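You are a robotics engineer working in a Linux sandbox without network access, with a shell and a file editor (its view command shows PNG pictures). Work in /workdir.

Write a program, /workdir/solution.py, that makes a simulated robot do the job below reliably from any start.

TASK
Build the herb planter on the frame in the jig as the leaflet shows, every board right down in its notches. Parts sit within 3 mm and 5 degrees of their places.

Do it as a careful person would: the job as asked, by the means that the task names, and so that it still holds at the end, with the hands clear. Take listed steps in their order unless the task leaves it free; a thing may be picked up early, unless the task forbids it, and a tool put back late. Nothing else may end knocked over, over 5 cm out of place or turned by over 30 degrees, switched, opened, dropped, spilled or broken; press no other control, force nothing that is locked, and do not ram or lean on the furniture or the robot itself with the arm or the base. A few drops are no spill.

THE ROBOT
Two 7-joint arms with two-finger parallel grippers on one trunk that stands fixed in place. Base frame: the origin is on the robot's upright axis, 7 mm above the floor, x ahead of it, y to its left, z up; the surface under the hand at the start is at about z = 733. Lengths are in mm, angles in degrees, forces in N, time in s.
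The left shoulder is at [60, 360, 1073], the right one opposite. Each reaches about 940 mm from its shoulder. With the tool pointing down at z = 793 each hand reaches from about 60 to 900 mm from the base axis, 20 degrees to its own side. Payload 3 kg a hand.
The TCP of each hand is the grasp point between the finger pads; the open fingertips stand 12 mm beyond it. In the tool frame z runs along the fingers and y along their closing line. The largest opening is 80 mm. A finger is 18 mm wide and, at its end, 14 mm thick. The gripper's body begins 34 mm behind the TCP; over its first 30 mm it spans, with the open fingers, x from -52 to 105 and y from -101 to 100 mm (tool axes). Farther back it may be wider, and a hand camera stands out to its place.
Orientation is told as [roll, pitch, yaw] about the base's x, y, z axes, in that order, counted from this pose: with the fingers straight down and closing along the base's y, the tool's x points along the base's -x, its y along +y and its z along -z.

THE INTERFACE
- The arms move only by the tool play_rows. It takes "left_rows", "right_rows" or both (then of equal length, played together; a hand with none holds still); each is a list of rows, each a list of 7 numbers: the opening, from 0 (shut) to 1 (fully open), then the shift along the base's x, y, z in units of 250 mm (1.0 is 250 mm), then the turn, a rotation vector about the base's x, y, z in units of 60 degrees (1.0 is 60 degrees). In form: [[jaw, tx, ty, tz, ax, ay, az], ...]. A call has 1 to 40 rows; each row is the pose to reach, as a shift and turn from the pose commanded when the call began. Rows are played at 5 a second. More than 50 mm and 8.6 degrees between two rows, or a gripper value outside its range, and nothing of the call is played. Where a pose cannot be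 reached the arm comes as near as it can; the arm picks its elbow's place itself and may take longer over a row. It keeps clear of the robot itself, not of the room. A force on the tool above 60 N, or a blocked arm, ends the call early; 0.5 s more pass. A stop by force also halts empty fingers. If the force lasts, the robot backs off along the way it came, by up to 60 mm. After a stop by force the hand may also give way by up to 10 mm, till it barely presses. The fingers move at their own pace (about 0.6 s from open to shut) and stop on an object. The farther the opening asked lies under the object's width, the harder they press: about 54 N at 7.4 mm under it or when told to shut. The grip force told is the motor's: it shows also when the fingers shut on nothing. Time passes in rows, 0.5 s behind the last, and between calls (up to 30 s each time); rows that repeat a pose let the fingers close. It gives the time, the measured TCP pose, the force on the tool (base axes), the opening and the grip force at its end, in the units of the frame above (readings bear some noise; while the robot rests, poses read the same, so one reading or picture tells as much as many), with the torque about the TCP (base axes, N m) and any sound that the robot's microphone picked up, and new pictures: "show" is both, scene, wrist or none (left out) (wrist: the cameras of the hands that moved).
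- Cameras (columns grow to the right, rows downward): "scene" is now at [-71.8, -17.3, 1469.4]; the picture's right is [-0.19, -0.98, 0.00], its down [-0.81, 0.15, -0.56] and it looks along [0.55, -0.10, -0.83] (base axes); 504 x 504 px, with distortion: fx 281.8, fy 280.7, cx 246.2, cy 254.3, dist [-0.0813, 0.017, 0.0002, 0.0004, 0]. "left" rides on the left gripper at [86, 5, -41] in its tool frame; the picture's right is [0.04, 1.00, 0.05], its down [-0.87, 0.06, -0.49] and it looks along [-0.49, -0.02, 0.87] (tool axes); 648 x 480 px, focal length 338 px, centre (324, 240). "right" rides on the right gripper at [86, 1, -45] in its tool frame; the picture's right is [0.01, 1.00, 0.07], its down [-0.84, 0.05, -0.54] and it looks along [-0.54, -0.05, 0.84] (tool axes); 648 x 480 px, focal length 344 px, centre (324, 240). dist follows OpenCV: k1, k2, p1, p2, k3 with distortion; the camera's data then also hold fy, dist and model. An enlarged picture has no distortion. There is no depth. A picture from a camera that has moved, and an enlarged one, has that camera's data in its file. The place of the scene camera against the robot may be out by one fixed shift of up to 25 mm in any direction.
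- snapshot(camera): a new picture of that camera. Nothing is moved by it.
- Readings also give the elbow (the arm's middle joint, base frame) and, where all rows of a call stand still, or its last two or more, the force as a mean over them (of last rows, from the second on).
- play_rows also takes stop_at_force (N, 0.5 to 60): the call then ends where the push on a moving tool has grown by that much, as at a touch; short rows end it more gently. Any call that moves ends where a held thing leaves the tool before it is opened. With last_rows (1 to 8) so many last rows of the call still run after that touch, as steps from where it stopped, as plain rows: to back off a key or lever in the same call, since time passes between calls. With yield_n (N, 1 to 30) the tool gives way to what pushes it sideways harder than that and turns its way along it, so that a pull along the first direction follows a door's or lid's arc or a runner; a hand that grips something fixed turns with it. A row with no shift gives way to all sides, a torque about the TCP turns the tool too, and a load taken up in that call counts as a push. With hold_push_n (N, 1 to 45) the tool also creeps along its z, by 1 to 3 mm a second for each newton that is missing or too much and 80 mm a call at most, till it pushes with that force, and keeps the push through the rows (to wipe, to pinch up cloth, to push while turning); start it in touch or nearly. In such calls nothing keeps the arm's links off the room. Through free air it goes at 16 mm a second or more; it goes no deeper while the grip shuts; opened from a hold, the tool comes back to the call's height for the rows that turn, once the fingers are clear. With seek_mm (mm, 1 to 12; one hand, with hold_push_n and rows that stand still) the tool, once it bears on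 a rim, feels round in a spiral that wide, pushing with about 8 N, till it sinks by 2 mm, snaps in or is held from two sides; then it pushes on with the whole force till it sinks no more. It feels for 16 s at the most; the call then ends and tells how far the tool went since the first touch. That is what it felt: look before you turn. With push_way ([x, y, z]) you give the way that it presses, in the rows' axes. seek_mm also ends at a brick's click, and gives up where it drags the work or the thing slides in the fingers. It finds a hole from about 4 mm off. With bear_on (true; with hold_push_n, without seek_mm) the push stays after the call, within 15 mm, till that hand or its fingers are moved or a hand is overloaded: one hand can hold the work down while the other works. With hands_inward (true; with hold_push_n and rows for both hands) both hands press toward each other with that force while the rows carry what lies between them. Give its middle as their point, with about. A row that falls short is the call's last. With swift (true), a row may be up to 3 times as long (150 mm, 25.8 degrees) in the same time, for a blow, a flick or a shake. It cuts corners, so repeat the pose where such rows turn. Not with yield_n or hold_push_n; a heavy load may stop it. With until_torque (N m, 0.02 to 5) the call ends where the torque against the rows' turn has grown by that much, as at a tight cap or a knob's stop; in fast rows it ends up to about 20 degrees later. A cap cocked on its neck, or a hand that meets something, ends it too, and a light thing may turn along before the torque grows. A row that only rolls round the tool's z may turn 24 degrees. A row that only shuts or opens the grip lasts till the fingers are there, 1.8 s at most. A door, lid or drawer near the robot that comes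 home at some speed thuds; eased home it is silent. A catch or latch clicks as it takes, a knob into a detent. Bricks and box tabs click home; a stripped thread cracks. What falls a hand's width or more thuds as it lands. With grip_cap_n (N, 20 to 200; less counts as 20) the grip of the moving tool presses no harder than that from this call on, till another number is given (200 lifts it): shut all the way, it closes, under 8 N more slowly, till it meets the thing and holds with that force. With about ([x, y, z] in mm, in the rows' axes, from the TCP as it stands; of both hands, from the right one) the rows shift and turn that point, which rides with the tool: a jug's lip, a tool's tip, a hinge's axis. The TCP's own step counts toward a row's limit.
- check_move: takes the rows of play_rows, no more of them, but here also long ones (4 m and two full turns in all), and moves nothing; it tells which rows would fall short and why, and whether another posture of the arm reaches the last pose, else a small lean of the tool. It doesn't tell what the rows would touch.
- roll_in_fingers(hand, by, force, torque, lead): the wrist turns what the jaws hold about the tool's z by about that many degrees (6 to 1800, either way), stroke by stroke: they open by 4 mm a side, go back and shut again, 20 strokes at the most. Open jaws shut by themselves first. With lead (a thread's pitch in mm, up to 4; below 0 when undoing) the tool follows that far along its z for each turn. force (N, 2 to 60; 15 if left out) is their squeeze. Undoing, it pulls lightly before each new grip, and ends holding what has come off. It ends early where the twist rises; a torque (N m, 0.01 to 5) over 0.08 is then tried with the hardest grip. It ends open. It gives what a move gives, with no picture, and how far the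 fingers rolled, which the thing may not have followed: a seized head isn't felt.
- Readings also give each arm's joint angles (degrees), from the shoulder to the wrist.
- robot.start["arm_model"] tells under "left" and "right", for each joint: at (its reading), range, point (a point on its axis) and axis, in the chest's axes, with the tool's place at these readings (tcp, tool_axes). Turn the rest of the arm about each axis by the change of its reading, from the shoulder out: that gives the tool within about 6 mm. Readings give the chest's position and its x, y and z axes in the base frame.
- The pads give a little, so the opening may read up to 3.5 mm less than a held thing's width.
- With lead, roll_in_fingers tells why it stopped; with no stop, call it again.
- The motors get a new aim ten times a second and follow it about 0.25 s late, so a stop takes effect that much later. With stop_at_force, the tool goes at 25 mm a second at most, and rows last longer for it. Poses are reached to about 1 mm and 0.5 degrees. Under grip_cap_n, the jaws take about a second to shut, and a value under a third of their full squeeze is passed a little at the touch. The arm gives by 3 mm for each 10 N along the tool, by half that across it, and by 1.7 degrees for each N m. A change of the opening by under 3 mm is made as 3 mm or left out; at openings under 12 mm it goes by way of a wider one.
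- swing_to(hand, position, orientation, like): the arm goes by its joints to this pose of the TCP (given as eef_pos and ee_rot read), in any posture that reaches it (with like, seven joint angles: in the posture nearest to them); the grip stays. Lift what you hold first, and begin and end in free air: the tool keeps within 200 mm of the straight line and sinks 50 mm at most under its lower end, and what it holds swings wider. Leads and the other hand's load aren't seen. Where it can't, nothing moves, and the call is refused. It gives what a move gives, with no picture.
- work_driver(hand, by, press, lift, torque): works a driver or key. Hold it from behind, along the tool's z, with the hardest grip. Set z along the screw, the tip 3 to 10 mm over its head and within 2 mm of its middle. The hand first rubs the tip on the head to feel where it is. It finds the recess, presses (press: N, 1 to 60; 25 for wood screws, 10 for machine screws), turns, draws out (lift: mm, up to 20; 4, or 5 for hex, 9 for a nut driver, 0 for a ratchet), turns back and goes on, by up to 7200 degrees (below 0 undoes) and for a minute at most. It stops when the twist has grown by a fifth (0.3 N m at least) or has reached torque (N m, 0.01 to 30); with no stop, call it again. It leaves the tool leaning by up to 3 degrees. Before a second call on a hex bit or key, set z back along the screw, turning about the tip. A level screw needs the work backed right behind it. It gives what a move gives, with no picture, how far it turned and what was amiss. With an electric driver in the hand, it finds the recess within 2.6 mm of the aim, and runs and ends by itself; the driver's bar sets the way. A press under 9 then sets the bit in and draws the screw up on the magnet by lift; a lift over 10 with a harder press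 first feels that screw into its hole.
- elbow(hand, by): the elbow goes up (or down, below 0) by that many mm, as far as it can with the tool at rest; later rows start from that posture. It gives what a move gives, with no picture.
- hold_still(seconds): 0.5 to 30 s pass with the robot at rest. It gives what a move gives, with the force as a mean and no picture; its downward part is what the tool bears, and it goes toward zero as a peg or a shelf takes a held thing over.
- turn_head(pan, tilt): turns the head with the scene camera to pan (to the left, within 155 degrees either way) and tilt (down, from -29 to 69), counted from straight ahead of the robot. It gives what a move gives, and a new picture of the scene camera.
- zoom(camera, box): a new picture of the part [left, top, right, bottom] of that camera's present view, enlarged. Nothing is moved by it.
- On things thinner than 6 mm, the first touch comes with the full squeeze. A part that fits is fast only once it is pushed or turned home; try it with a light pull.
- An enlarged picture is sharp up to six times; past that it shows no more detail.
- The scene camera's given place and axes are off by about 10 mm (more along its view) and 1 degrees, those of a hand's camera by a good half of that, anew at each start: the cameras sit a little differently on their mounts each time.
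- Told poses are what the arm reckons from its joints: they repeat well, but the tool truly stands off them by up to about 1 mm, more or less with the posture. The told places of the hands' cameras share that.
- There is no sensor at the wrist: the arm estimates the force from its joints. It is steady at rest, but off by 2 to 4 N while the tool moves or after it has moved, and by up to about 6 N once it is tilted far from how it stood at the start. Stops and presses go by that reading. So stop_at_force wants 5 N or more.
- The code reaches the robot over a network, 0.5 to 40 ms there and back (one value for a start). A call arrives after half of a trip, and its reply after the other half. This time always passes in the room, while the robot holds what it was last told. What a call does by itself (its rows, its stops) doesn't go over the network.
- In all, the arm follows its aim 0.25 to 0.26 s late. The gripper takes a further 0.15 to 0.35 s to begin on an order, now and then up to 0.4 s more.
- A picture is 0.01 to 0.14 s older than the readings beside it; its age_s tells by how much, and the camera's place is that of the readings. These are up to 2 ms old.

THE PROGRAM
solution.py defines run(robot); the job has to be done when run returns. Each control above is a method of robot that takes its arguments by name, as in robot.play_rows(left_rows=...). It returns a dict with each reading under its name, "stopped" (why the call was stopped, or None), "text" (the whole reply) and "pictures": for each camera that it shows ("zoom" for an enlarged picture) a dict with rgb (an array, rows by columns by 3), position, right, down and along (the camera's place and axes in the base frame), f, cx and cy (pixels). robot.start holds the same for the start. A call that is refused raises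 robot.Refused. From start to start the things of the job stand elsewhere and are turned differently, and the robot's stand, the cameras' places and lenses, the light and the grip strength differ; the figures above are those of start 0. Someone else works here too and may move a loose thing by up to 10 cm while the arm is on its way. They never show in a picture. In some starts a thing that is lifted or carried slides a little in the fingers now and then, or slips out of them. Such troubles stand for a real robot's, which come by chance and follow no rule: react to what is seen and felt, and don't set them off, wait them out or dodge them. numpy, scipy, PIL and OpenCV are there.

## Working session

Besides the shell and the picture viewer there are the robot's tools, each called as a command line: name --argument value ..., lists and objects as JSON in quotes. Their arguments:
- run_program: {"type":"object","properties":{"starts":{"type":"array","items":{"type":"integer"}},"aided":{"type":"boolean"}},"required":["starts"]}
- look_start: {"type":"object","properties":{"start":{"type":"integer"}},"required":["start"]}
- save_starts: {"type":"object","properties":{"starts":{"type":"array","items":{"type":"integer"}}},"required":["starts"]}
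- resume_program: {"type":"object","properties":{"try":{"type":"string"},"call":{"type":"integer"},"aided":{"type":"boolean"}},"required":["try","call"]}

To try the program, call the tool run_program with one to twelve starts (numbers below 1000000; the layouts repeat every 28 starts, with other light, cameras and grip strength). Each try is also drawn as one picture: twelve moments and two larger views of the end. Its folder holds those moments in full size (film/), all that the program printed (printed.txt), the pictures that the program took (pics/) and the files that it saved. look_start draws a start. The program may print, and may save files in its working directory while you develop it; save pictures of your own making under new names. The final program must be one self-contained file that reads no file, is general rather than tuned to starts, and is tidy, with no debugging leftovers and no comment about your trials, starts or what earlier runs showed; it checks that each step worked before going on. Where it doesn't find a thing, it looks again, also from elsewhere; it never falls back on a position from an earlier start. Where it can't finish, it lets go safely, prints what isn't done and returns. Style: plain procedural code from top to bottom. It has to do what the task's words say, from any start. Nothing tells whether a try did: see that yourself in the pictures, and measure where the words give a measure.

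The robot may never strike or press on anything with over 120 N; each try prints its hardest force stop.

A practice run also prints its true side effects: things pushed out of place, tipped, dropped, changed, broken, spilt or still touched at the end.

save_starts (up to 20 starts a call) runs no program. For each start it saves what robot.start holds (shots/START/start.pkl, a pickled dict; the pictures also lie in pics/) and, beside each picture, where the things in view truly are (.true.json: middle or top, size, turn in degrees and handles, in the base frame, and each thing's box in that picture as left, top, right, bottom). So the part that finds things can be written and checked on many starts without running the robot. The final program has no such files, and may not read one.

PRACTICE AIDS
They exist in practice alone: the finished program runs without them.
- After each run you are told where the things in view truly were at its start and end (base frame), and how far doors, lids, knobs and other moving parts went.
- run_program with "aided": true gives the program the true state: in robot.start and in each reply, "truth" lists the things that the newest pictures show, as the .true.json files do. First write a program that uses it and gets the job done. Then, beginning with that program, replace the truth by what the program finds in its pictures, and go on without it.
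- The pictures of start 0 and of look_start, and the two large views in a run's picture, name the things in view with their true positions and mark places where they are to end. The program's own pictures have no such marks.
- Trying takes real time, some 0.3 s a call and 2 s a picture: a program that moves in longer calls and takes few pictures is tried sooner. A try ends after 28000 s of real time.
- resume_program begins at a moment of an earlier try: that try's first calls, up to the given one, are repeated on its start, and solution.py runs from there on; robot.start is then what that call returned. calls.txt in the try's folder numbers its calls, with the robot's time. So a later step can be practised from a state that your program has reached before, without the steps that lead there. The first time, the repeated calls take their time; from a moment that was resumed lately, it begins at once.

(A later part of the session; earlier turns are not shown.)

```bash
cd /workdir && ls && wc -l src/*.py && cat src/j_job.py && cat src/h_plan.py
```

```text
all20.sh
dev.py
e1.py
e2.py
e3.py
e4.py
e40.py
e41.py
e42.py
e43.py
e44.py
e45.py
e46.py
e47.py
e48.py
e49.py
e5.py
e50.py
e51.py
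e52.py
e53.py
e54.py
e55.py
e56.py
e6.py
e6b.py
e7.py
ed.py
ev.sh
fk.py
fs.py
lg.sh
mk.py
mont.py
pics
runs
rv.py
rv2.py
sh.sh
shots
solution.py
src
src_bak1
src_bak2
src_bak3
src_bak4
src_bak5
src_bak6
start0
sv.py
t1.py
t10.py
t11.py
t12.py
t13.py
t14.py
t15.py
t16.py
t17.py
t18.py
t19.py
t2.py
t20.py
t21.py
t22.py
t23.py
t24.py
t25.py
t26.py
t27.py
t28.py
t29.py
t3.py
t30.py
t31.py
t32.py
t33.py
t34.py
t35.py
t36.py
t37.py
t38.py
t39.py
t4.py
t40.py
t41.py
t42.py
t43.py
t44.py
t45.py
t46.py
t47.py
t48.py
t49.py
t5.py
t50.py
t51.py
t52.py
t53.py
t6.py
t7.py
t8.py
t9.py
   85 src/a_base.py
  139 src/b_arms.py
  225 src/c_shapes.py
  150 src/d_camera.py
  154 src/e_fit.py
  213 src/f_find.py
  169 src/g_survey.py
  192 src/h_plan.py
  245 src/i_act.py
  109 src/j_job.py
   38 src/t_survey.py
   97 src/z_dev.py
 1816 total


# ---------------------------------------------------------------- the job

def bring(plan, seat=None):
    """Takes the part, turns it up if need be, and puts it into the seat, or else down where it is easier to take."""
    pick(plan)
    hand = plan.hand
    if plan.serves and not right_way_up(plan.part):
        hand = hand_over(hand)
    if seat and plan.serves and abs(inverse(world.held[hand].pose)[0, 3]) < 55 and put_in(hand, seat):
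        check_seated(hand, seat)
    elif not seat or free_spot(hand, seat.hand) is not None:
        set_down(hand, seat.hand if seat else hand)
    else:
        set_down(hand, hand)
        free_up(min(world.loose, key=lambda part: np.hypot(part.pose[0, 3] - 420, part.pose[1, 3])))


def free_up(part):
    """Brings out a part that is hard to get at, or else takes away something that is in its way."""
    nearest = [part] + sorted(without(part, world.loose), key=lambda other: gaps(solid(other), solid(part), 200).min())[:4]
    safer = [(item, 2 * AWKWARD) for item in nearest if gaps(solid(item), solid(part)).min() < 25]
    for item, limit in safer + [(item, np.inf) for item in nearest]:
        plan = plan_pick(item)
        cost = plan.grasp.cost if plan else np.inf
        if cost > AWKWARD + 2 and lies_flat(item) and (stroke := plan_slide(item, min(cost - 2, limit))):
            return slide(item, *stroke)
        if cost < limit:
            return bring(plan)
        if gaps(solid(part), solid(*world.built), 150).min() < 150 and not any(open_grasps(part, [])):
            note('FALLEN: dismantle',len(world.built)) #DBG
            return world.loose.append(world.built.pop())
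    raise Setback(f"a {NAMES[part.kind]} cannot be reached")


def advance(seat):
    """Does the next thing that filling the seat takes."""
    if fallen := [part for part in world.loose if not lies_flat(part)]:
        return free_up(max(fallen, key=lambda part: part.pose[2, 3]))
    parts = of_kind(seat.kind, world.loose)
    if not parts:
        raise Setback(f"no {NAMES[seat.kind]} was found")
    seat.cost, seat.hand = min((seating_cost(hand, seat), hand) for hand in HANDS)
    plans = filter(None, (plan_pick(part, seat) for part in parts))
    plan = min(plans, key=lambda plan: plan.cost + apart(plan.part.pose, world.jig.pose)[0] / 25, default=None)
    shut_in = [part for part in without(plan and plan.part, world.loose) if not any(open_grasps(part, [seat], AWKWARD))]
    if plan and not shut_in:
        return bring(plan, seat)
    return free_up(min(shut_in or parts, key=lambda part: part.pose[0, 3]))


def clear_hands():
    """Sets down what is still held, and parks both hands."""
    for hand in sorted(HANDS, key=lambda hand: bool(world.held[hand])):
        if still_holds(hand):
            set_down(hand, hand)
        park(hand)


def build():
    """Fills the seats in their order; after a setback it clears the hands and looks over the bench again."""
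    most, steps, setbacks, unsure = 0, 0, 0, bool(missing_kinds())
    while len(world.built) < sum(KIT.values()):
        if len(world.built) > most:
            most, steps, setbacks, world.failed = len(world.built), 0, 0, []
        try:
            if unsure:
                clear_hands()
                survey_again(setbacks)
                unsure = False
            else:
                checkpoint() #DBG
                advance(next_seat())
                steps += 1
        except (Setback, ValueError, world.robot.Refused) as setback:
            print("Looking again:", setback)
            note('SETBACK',setback) #DBG
            setbacks, unsure = setbacks + 1, True
        if setbacks > 6 or steps > 30 + 3 * most:
            raise GiveUp(f"a {NAMES[next_seat().kind]} could not be fitted")


def finish():
    """Lowers anything still held till it rests, lets go, and takes both hands clear."""
    for hand in sorted(HANDS, key=lambda hand: bool(world.held[hand])):
        with contextlib.suppress(world.robot.Refused):
            if still_holds(hand):
                feel(hand, at_height(world.aim[hand], world.bench))
                let_go(hand, 16)
            park(hand)


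def run(robot):
    world.robot, world.reply = robot, robot.start
    world.aim = {hand: tool_pose(hand) for hand in HANDS}
    world.jaw = {hand: 80.0 for hand in HANDS}
    world.held = {hand: None for hand in HANDS}
    world.bracket = {hand: inverse(tool_pose(hand)) @ told_camera(robot.start["pictures"][hand]) for hand in HANDS}
    world.mount, world.mount_doubt = {hand: np.eye(4) for hand in HANDS}, 9.0
    world.grey = {hand: 0.0 for hand in HANDS}
    world.shapes, world.built, world.failed, world.just_surveyed = {}, [], [], False
    try:
        first_survey()
        build()
        print("The planter is built.")
    except (GiveUp, ValueError, robot.Refused) as reason:
        print(f"Not done: {reason}; {sum(KIT.values()) - len(world.built)} parts are not fitted.")
    finish()


# ---------------------------------------------------------------- planning

def hand_is_clear(tool, jaw, boxes, margin=0.0):
    room = gaps(placed(hand_boxes(jaw), tool), boxes, margin + 5) - margin
    return room[:8].min() > 1.2 and room[8:].min() > 4


def arm_fits(hand, tool, boxes):
    """Whether the arm reaches the pose with the drum of its wrist joint clear of the boxes."""
    x, y, _ = forearm(hand, tool)[1]
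    joint = tool @ turn(z=np.degrees(np.arctan2(y, x))) @ shift(-88, 0, -207)
    return in_reach(hand, tool) and gaps(placed(wrist_boxes(), joint), boxes, 5).min() > 4


def free_opening(tool, width, boxes):
    """The widest useful opening round a part of this width at which the hand touches nothing, or None."""
    if not hand_is_clear(tool, width + 3, boxes):
        return None
    return next(width + extra for extra in (16, 10, 6, 3) if hand_is_clear(tool, width + 2 * extra - 3, boxes))


@functools.cache
def grasps(kind, on_side):
    """Ways to take such a part from above, best first; tool is the tool's pose against the part's level pose."""
    shape = world.shapes[kind]
    length, across, height = shape.half[[0, 2, 1] if on_side else [0, 1, 2]]
    own = placed(shape.boxes, turn(x=90 * on_side))
    gaps_in_rim = {"long": [END_X], "short": [WALL_Y], "strip": [END_X, 55]}.get(kind, []) if on_side else []
    offsets = [*np.arange(0, length - 16, 11.5 * world.scale), length - 9]
    offsets = [o for o in offsets if all(abs(o - at * world.scale) > 14 for at in gaps_in_rim)]
    deepest = min(18.0, 2 * height - 2.5)
    depths = [deepest] + [depth * world.scale - 1.5 for depth in (10.8, 7.3, 5.7) if depth < deepest]
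    best_offset, best_pitch = (23, 20) if length > 100 else (0, 10) if length > 60 else (0, 0)
    found = []
    for offset, pitch, roll, depth in itertools.product({*offsets, *np.negative(offsets)}, range(-20, 41, 10),
                                                        (0, -6, 6, -11, 11), depths):
        tool = turn(x=roll) @ turn(y=pitch) @ DOWN
        tips = corners(placed(finger_boxes(2 * across + 6), tool))[..., 2].min(axis=1)[[0, 4]]
        aside = (depth / 2 + tips.min()) * np.tan(np.radians(roll))
        tool = shift(-offset + 6 * np.sin(np.radians(pitch)), aside, height - depth - tips.min()) @ tool
        width = np.abs(tool[1:3, 1]) @ (2 * across, depth)
        hold = depth - np.ptp(tips) - 6 * abs(np.sin(np.radians(pitch)))
        if hold > 2 and gaps(placed(hand_boxes(80)[8:], tool), own).min() > 5:
            cost = abs(offset - best_offset) / 30 + abs(pitch - best_pitch) / 15 + abs(roll) / 3 + 20 / hold
            found += [SimpleNamespace(tool=turn(z=yaw) @ tool, width=width, cost=cost, hold=hold, square=not roll,
                                      central=abs(offset) < 0.5 * length) for yaw in (0, 180)]
    return sorted(found, key=lambda grasp: grasp.cost)


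def can_seat(hand, tool, seat, spare=0.0):
    """Whether the hand can come down to this pose over the seat, with so much to spare."""
    low = shift(z=-spare) @ tool
    return (tool[2, 2] < -0.7 and in_reach(hand, low) and in_reach(hand, shift(z=70) @ tool, 6.0)
            and hand_is_clear(low, 2 * half(seat)[1] + 2 * spare, obstacles(*world.loose), -1))


def way_into_seat(hand, grip, seat, spare=0.0):
    """The seat's pose, turned as the hand can best serve it with the part at grip, and the tool's pose there; or None."""
    ways = [(pose, pose @ inverse(grip)) for pose in (seat.pose @ turned for turned in symmetries(seat.kind))]
    return min((way for way in ways if can_seat(hand, way[1], seat, spare)), key=lambda way: strain(hand, way[1]), default=None)


def seating_cost(hand, seat):
    """The least that it costs this hand to put a part into the seat."""
    least = 30.0
    for grasp in grasps(seat.kind, False):
        if grasp.cost < least and grasp.square and grasp.central:
            if way := way_into_seat(hand, inverse(grasp.tool), seat, 2.0):
                least = min(least, grasp.cost + strain(hand, way[1]))
    return least


def way_to_hand_over(giver, kind, grip):
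    """The giver's pose, the part's pose and the taker's grasp for turning the part up between the hands; or None."""
    taker = OTHER[giver]
    station = shift(490, 0, world.bench + 225) @ turn(x=-45 * SIDE[taker])
    for turned in symmetries(kind):
        tool = station @ turned @ inverse(grip)
        if tool[2, 2] < -0.3 and at_ease(giver, tool):
            boxes = placed(hand_boxes(2 * world.shapes[kind].half[2] + 12), tool)
            for grasp in grasps(kind, False):
                taking = station @ grasp.tool
                if (grasp.square and grasp.hold > 8 and at_ease(taker, taking)
                        and hand_is_clear(taking, grasp.width + 16, boxes, HAND_GAP)):
                    return tool, station, grasp
    return None


def backed_off(part, distance):
    """The shift that draws the fingers off the part: upward, along the faces that they grip."""
    across = level_pose(part)[:3, 1]
    way = (0, 0, 1) - across[2] * across
    return shift(*distance * way / np.linalg.norm(way))


def untried(tool):
    """Whether this pose differs from those at which the hand has failed lately."""
    return all(np.any(np.greater(apart(tool, failed), (30, 15))) for failed in world.failed)


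def open_grasps(part, others, limit=np.inf):
    """The grasps of the part that a hand reaches without touching anything, as (grasp, hand, tool, opening)."""
    boxes, level = obstacles(*others), level_pose(part)
    approach = [backed_off(part, distance) for distance in (20, 45, 70)]
    hands = [hand for hand in HANDS if np.linalg.norm(part.pose[:3, 3] - shoulder(hand)) < 1080]
    for grasp, hand in itertools.product(grasps(part.kind, up_axis(part) == 1), hands):
        if grasp.cost > limit:
            return
        tool = level @ grasp.tool
        if in_reach(hand, tool) and (jaw := free_opening(tool, grasp.width, boxes)):
            if untried(tool) and arm_fits(hand, tool, boxes) and all(hand_is_clear(up @ tool, jaw, boxes) for up in approach):
                yield grasp, hand, tool, jaw


def plan_pick(part, seat=None):
    """The best grasp of the part, preferring one that serves its next step; or None."""
    if gaps(placed(solid(part), shift(z=8)), scenery(*without(part, world.loose))).min() < -4:
        return None
    best = SimpleNamespace(cost=np.inf)
    least = 0 if right_way_up(part) else 1.5
    for grasp, hand, tool, jaw in open_grasps(part, without(part, world.loose)):
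        if grasp.cost + least >= best.cost:
            break
        grip = inverse(tool) @ part.pose
        cost = grasp.cost + 6 / (jaw - grasp.width) + strain(hand, tool)
        if cost + least >= best.cost:
            continue
        if right_way_up(part):
            way = seat and grasp.square and grasp.central and way_into_seat(hand, grip, seat, 2.0)
            cost += strain(hand, way[1]) if way else seat.cost + 2.5 if seat else 0
        else:
            way = grasp.square and grasp.hold > 6 and way_to_hand_over(hand, part.kind, grip)
            cost += way[2].cost / 2 + (not way[2].central) if way else 7
        if cost < best.cost:
            best = SimpleNamespace(hand=hand, part=part, grasp=grasp, grip=grip, jaw=jaw, cost=cost, serves=bool(way))
    return best if best.cost < np.inf else None


def plan_slide(part, limit):
    """Hand, tool pose and shift for sliding the part under the fingertips to where a grasp costs under limit."""
    others = without(part, world.loose)
    boxes, level = obstacles(*others), level_pose(part)
    length, height = half(part)[[0, up_axis(part)]]
    usual = grasps(part.kind, up_axis(part) == 1)[0]
    touches, least_gap = [], min(gaps(solid(part), boxes[1:]).min() - 0.5, 5)
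    for hand, along, pitch, yaw in itertools.product(HANDS, (0, -0.4, 0.4, -0.75, 0.75), (15, 28, 40), range(0, 181, 15)):
        spot = apply(level, (along * length, 0, height))
        out = spot - shoulder(hand)
        tool = (shift(*spot) @ turn(z=np.degrees(np.arctan2(out[1], out[0])) - yaw * SIDE[hand]) @ turn(y=pitch)
                @ shift(-9, 0, 12) @ DOWN)
        if arm_fits(hand, tool, boxes) and hand_is_clear(tool, 0, boxes, 2) and untried(tool):
            touches.append((strain(hand, tool) + 0.5 * abs(along), hand, tool))
    for _, hand, tool in sorted(touches, key=lambda touch: touch[0])[:3]:
        pulls = []
        for angle in np.radians(range(0, 360, 15)):
            for distance in range(10, 161, 10):
                pull = shift(distance * np.cos(angle), distance * np.sin(angle))
                if not (gaps(placed(solid(part), pull), boxes[1:]).min() > least_gap and arm_fits(hand, pull @ tool, boxes)
                        and hand_is_clear(pull @ tool, 0, boxes)):
                    break
                room = gaps(placed(hand_boxes(usual.width + 12), pull @ level @ usual.tool), boxes[1:])
                too_far = max(posture(hand, shift(*(pull @ level)[:3, 3]) @ DOWN)[0] - 680, 0)
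                pulls.append((too_far - min(room[8:].min(), 15) - 8 * min(room[:8].min(), 3) + 0.1 * distance, pull))
        for _, pull in sorted(pulls, key=lambda pull: pull[0])[:3]:
            if any(open_grasps(thing(part.kind, pull @ part.pose), others, limit)):
                return hand, tool, pull
    return None


def free_spot(hand, next_hand):
    """The tool pose that sets the held part down on open bench that the next hand reaches; or None."""
    part = thing(world.held[hand].kind, DOWN @ world.held[hand].pose)
    lying = inverse(part.pose) @ level_pose(part)
    boxes = obstacles(*world.loose)
    keep_off = placed(boxes_from((-235, 235, -175, 900, 0, 100)), world.jig.pose)
    spots = apply(world.jig.pose, [(x, y, 0) for x in range(-560, 561, 20) for y in range(-350, 100, 20)])
    spots = [spot for spot in spots if all(280 < np.linalg.norm((spot - shoulder(h))[:2]) < 740 for h in (hand, next_hand))]
    spots.sort(key=lambda spot: np.hypot(spot[0] - 430, spot[1] - 420 * SIDE[hand] * (hand == next_hand)))
    for room, spot, yaw in itertools.product((36, 22, 12), spots, (90, 0, 30, 60, 120, 150)):
        place = shift(*spot) @ shift(z=half(part)[up_axis(part)]) @ turn(z=heading(world.jig.pose) + yaw)
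        body = solid(thing(part.kind, place @ inverse(lying)))
        outline = apply(place @ inverse(lying), world.shapes[part.kind].points)
        if (sample(world.bare, cells(outline)).min() > room and apply(inverse(world.jig.pose), outline)[:, 1].min() > -365
                and gaps(body, keep_off).min() > 0 and gaps(body, boxes[1:], 50).min() > room):
            tools = [place @ turn(z=flip) @ inverse(world.held[hand].pose @ lying) for flip in (0, 180)]
            for tool in sorted(tools, key=lambda tool: strain(hand, tool)):
                if (all(arm_fits(hand, pose, boxes) and strain(hand, pose) < 1 for pose in (tool, shift(z=60) @ tool))
                        and tool[2, 2] < -0.5 and hand_is_clear(tool, 60, boxes, -3)):
                    return tool
    return None
```

```bash
cd /workdir && ls runs/030_start21 runs/030_start22 && cat runs/030_start21/printed.txt | tail -20 && cat runs/030_start22/printed.txt | tail; cat t42.py; cat src/z_dev.py; cat mk.py
```

```text
runs/030_start21:
calls.txt
film
film.png
pics
printed.txt
solution.py

runs/030_start22:
calls.txt
film
film.png
pics
printed.txt
solution.py
Not done: a floor slat could not be fitted; 19 parts are not fitted.
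Not done: a floor slat could not be fitted; 19 parts are not fitted.
# replay the planner's decisions at late checkpoints
from rv import *
import dev
for d in sys.argv[1:]:
    run=d[5:]; C=cps(run); L=list(open(d+'/log.txt')); grasps.cache_clear()
    for c,r in C.items():
        if len(r[2]['built'])<11: continue
        usecp(r); out=[]
        dev.bring=lambda plan,seat=None: out.append(('bring',plan.part.kind,plan.part.pose[:2,3].round(),round(float(plan.cost),2),plan.serves,bool(seat)))
        dev.slide=lambda part,hand,tool,pull: out.append(('slide',part.kind,part.pose[:2,3].round(),0,pull[:2,3]))
        try: advance(next_seat())
        except Setback as e: out.append(('setback',str(e),0,-1))
        old=[l for l in L if l.split()[:1]==[str(c)] and ('PICK' in l or 'SLIDE' in l)]
        if not old or not out or ('cost %s '%out[0][3] not in old[0] and not (out[0][0]=='slide' and 'SLIDE' in old[0])): print(run,c,len(r[2]['built']),out,' '.join(old[0].split()[2:]) if old else '',flush=True)


# ================= dev harness
import pickle, time, copy, traceback, os
np.set_printoptions(precision=2,suppress=True,linewidth=200)
class _Proxy:
    def __init__(s,r): s._r=r; s.n=0; s.start=r.start; s.Refused=r.Refused; s.truth=r.start.get('truth'); s.t=0
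    def __getattr__(s,name):
        f=getattr(s._r,name)
        def call(**k):
            s.n+=1
            r=f(**k)
            s.t=r.get('time',s.t)
            if r.get('truth'): s.truth=r['truth']
            if name=='play_rows' and (r.get('sound') or 'heard' in r['text'] or 'sound' in r['text']): note('SOUND',[l for l in r['text'].split('\n') if 'sound' in l or 'heard' in l])
            if name=='play_rows' and r['stopped'] and 'stop_at_force' not in k: note('STOP',r['stopped'])
            return r
        return call
def note(*a):
    print(f"{world.robot.n:4d} {world.robot.t:6.1f}",*[round(float(x),2) if isinstance(x,(float,np.floating)) else x for x in a],file=_LOG,flush=True)
def _state():
    return {k:v for k,v in vars(world).items() if k not in('robot','reply','shapes','bare')}|{'leaflet_shape':world.shapes.get('leaflet')}
def _dump(x):
    with open('states.pkl','ab') as f: pickle.dump(x,f)
def checkpoint():
    note('--- checkpoint',len(world.built),'elbows',world.reply['left_elbow'],world.reply['right_elbow'])
    _dump(('cp',world.robot.n,_state(),cv2.imencode('.png',np.uint8(np.minimum(world.bare,60)))[1],{k:world.robot.start[k] for k in('arm_model','chest position')}))
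    if len(world.built)>=STOP_AT or _SET[0]>MAX_SETBACKS: raise GiveUp('dev stop')
_snap=snap
def snap(hand):
    v=_snap(hand)
    _dump(('view',world.robot.n,_state(),{k:x for k,x in vars(v).items() if k not in('rgb','smooth')},world.robot.truth))
    return v
_SET=[0]; _again=survey_again
def survey_again(k=0):
    _SET[0]+=1
    if _SET[0]<=MAX_SETBACKS: _again(k)
_play=play; _D=SimpleNamespace(rng=None,left=None,n=0,at=[],picks=0)
def play(hand,poses,**o):
    if _D.left is not None and world.held[hand] and not o and poses[0] is not poses[-1]:
        if _D.left<len(poses):
            i=_D.left; _D.left=None
            if i: _play(hand,poses[:i])
            note('TEST DROP',world.held[hand].kind,held_part(hand).pose[:3,3])
            world.jaw[hand]=opening(hand)+5; _play(hand,(poses[i:]+poses[-1:]*3)[:4]); set_jaw(hand,0); _D.n+=1
            return False
        _D.left-=len(poses)
    return _play(hand,poses,**o)
_pick=pick
def pick(plan):
    if _D.rng is None:
        _D.rng=np.random.default_rng(int(abs(world.jig.pose[0,3]*1000))+DROPS)
        _D.at=list(_D.rng.choice(np.arange(1,21),DROPS,replace=False))
    _D.picks+=1; _D.left=None
    _pick(plan)
    if _D.picks in _D.at: _D.left=int(_D.rng.integers(0,16))
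def scenes():
    global STOP_AT
    rng=_D.rng=np.random.default_rng(int(abs(world.jig.pose[0,3]*1000))); STOP_AT=int(rng.choice([0,0,1,2,3,4,5,7,9,11]))
    try: _build()
    except GiveUp: pass
    done=[]
    for k in range(3):
        for p in rng.permutation(world.loose):
            if all(np.linalg.norm(p.pose[:2,3]-d)>230 for d in done) and right_way_up(p) and (plan:=plan_pick(p)) and plan.cost<6: break
        else: break
        try:
            pick(plan); hand=plan.hand
            goal=at_height(world.aim[hand],world.bench+150+10*len(world.built)); goal[:2,3]=world.jig.pose[:2,3]; goal=goal@turn(z=rng.uniform(-30,30))
            n=len(waypoints(hand,world.aim[hand],route(hand,goal))); _D.left=int(n*rng.uniform(*[(0,.4),(.1,.6),(.6,1)][k]))
            travel(hand,goal)
        except Setback as e: note('SETBACK',e)
        done.append(world.aim[plan.hand][:2,3]); world.held[plan.hand]=None; world.just_surveyed=True
    STOP_AT=99; checkpoint(); survey_again(); checkpoint()
_build=build
def build(): scenes() if DROPS<0 else _build()
_run=run
def run(robot):
    global _LOG
    _LOG=open('log.txt','w')
    robot=_Proxy(robot)
    try:
        if RESUME:
            _,n,st,bare,start=pickle.loads(RESUME)
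            robot.start=dict(robot.start)|start; robot.n=n
            world.shapes={'leaflet':st.pop('leaflet_shape')}; vars(world).update(st); set_scale(world.scale)
            world.bare=np.float32(cv2.imdecode(bare,0)); world.robot=robot; world.reply=robot.start
            if 'left_eef_pos' not in world.reply: world.reply=robot.hold_still(seconds=0.5)
            try: build()
            except GiveUp as e: print('gave up',e)
            clear_hands()
        else: _run(robot)
    except Exception:
        note(traceback.format_exc())
        print('CRASH')
    note('END',len(world.built))
    print(' '*3000)
# build solution.py: mk.py final | mk.py [stop=N] [set=N] [resume=DIR:CALL]
import sys,glob,pickle
a=dict(x.split('=') for x in sys.argv[1:] if '=' in x)
src=''.join(open(f).read() for f in sorted(glob.glob('/workdir/src/[a-m]_*.py')))
def records(d):
    with open(d+'/states.pkl','rb') as f:
        while True:
            try: yield pickle.load(f)
            except EOFError: return
if __name__=='__main__':
    if 'final' in sys.argv:
        src=''.join(l for l in src.splitlines(True) if '#DBG' not in l)
        import re
        src=re.sub(r'\n+(?=# -{20})','\n\n\n',src); src=re.sub(r'\n{4,}','\n\n\n',src)
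    else:
        res=None
        if 'resume' in a:
            d,n=a['resume'].split(':'); res=pickle.dumps([r for r in records('/workdir/runs/'+d) if r[0]=='cp' and r[1]==int(n)][0])
        src+=open('/workdir/src/z_dev.py').read()+f"\nSTOP_AT={a.get('stop',99)}; MAX_SETBACKS={a.get('set',99)}; DROPS={a.get('drops',0)}; RESUME={res!r}\n"
    compile(src,'solution.py','exec'); open('/workdir/solution.py','w').write(src); print(len(src.splitlines()),'lines')
```

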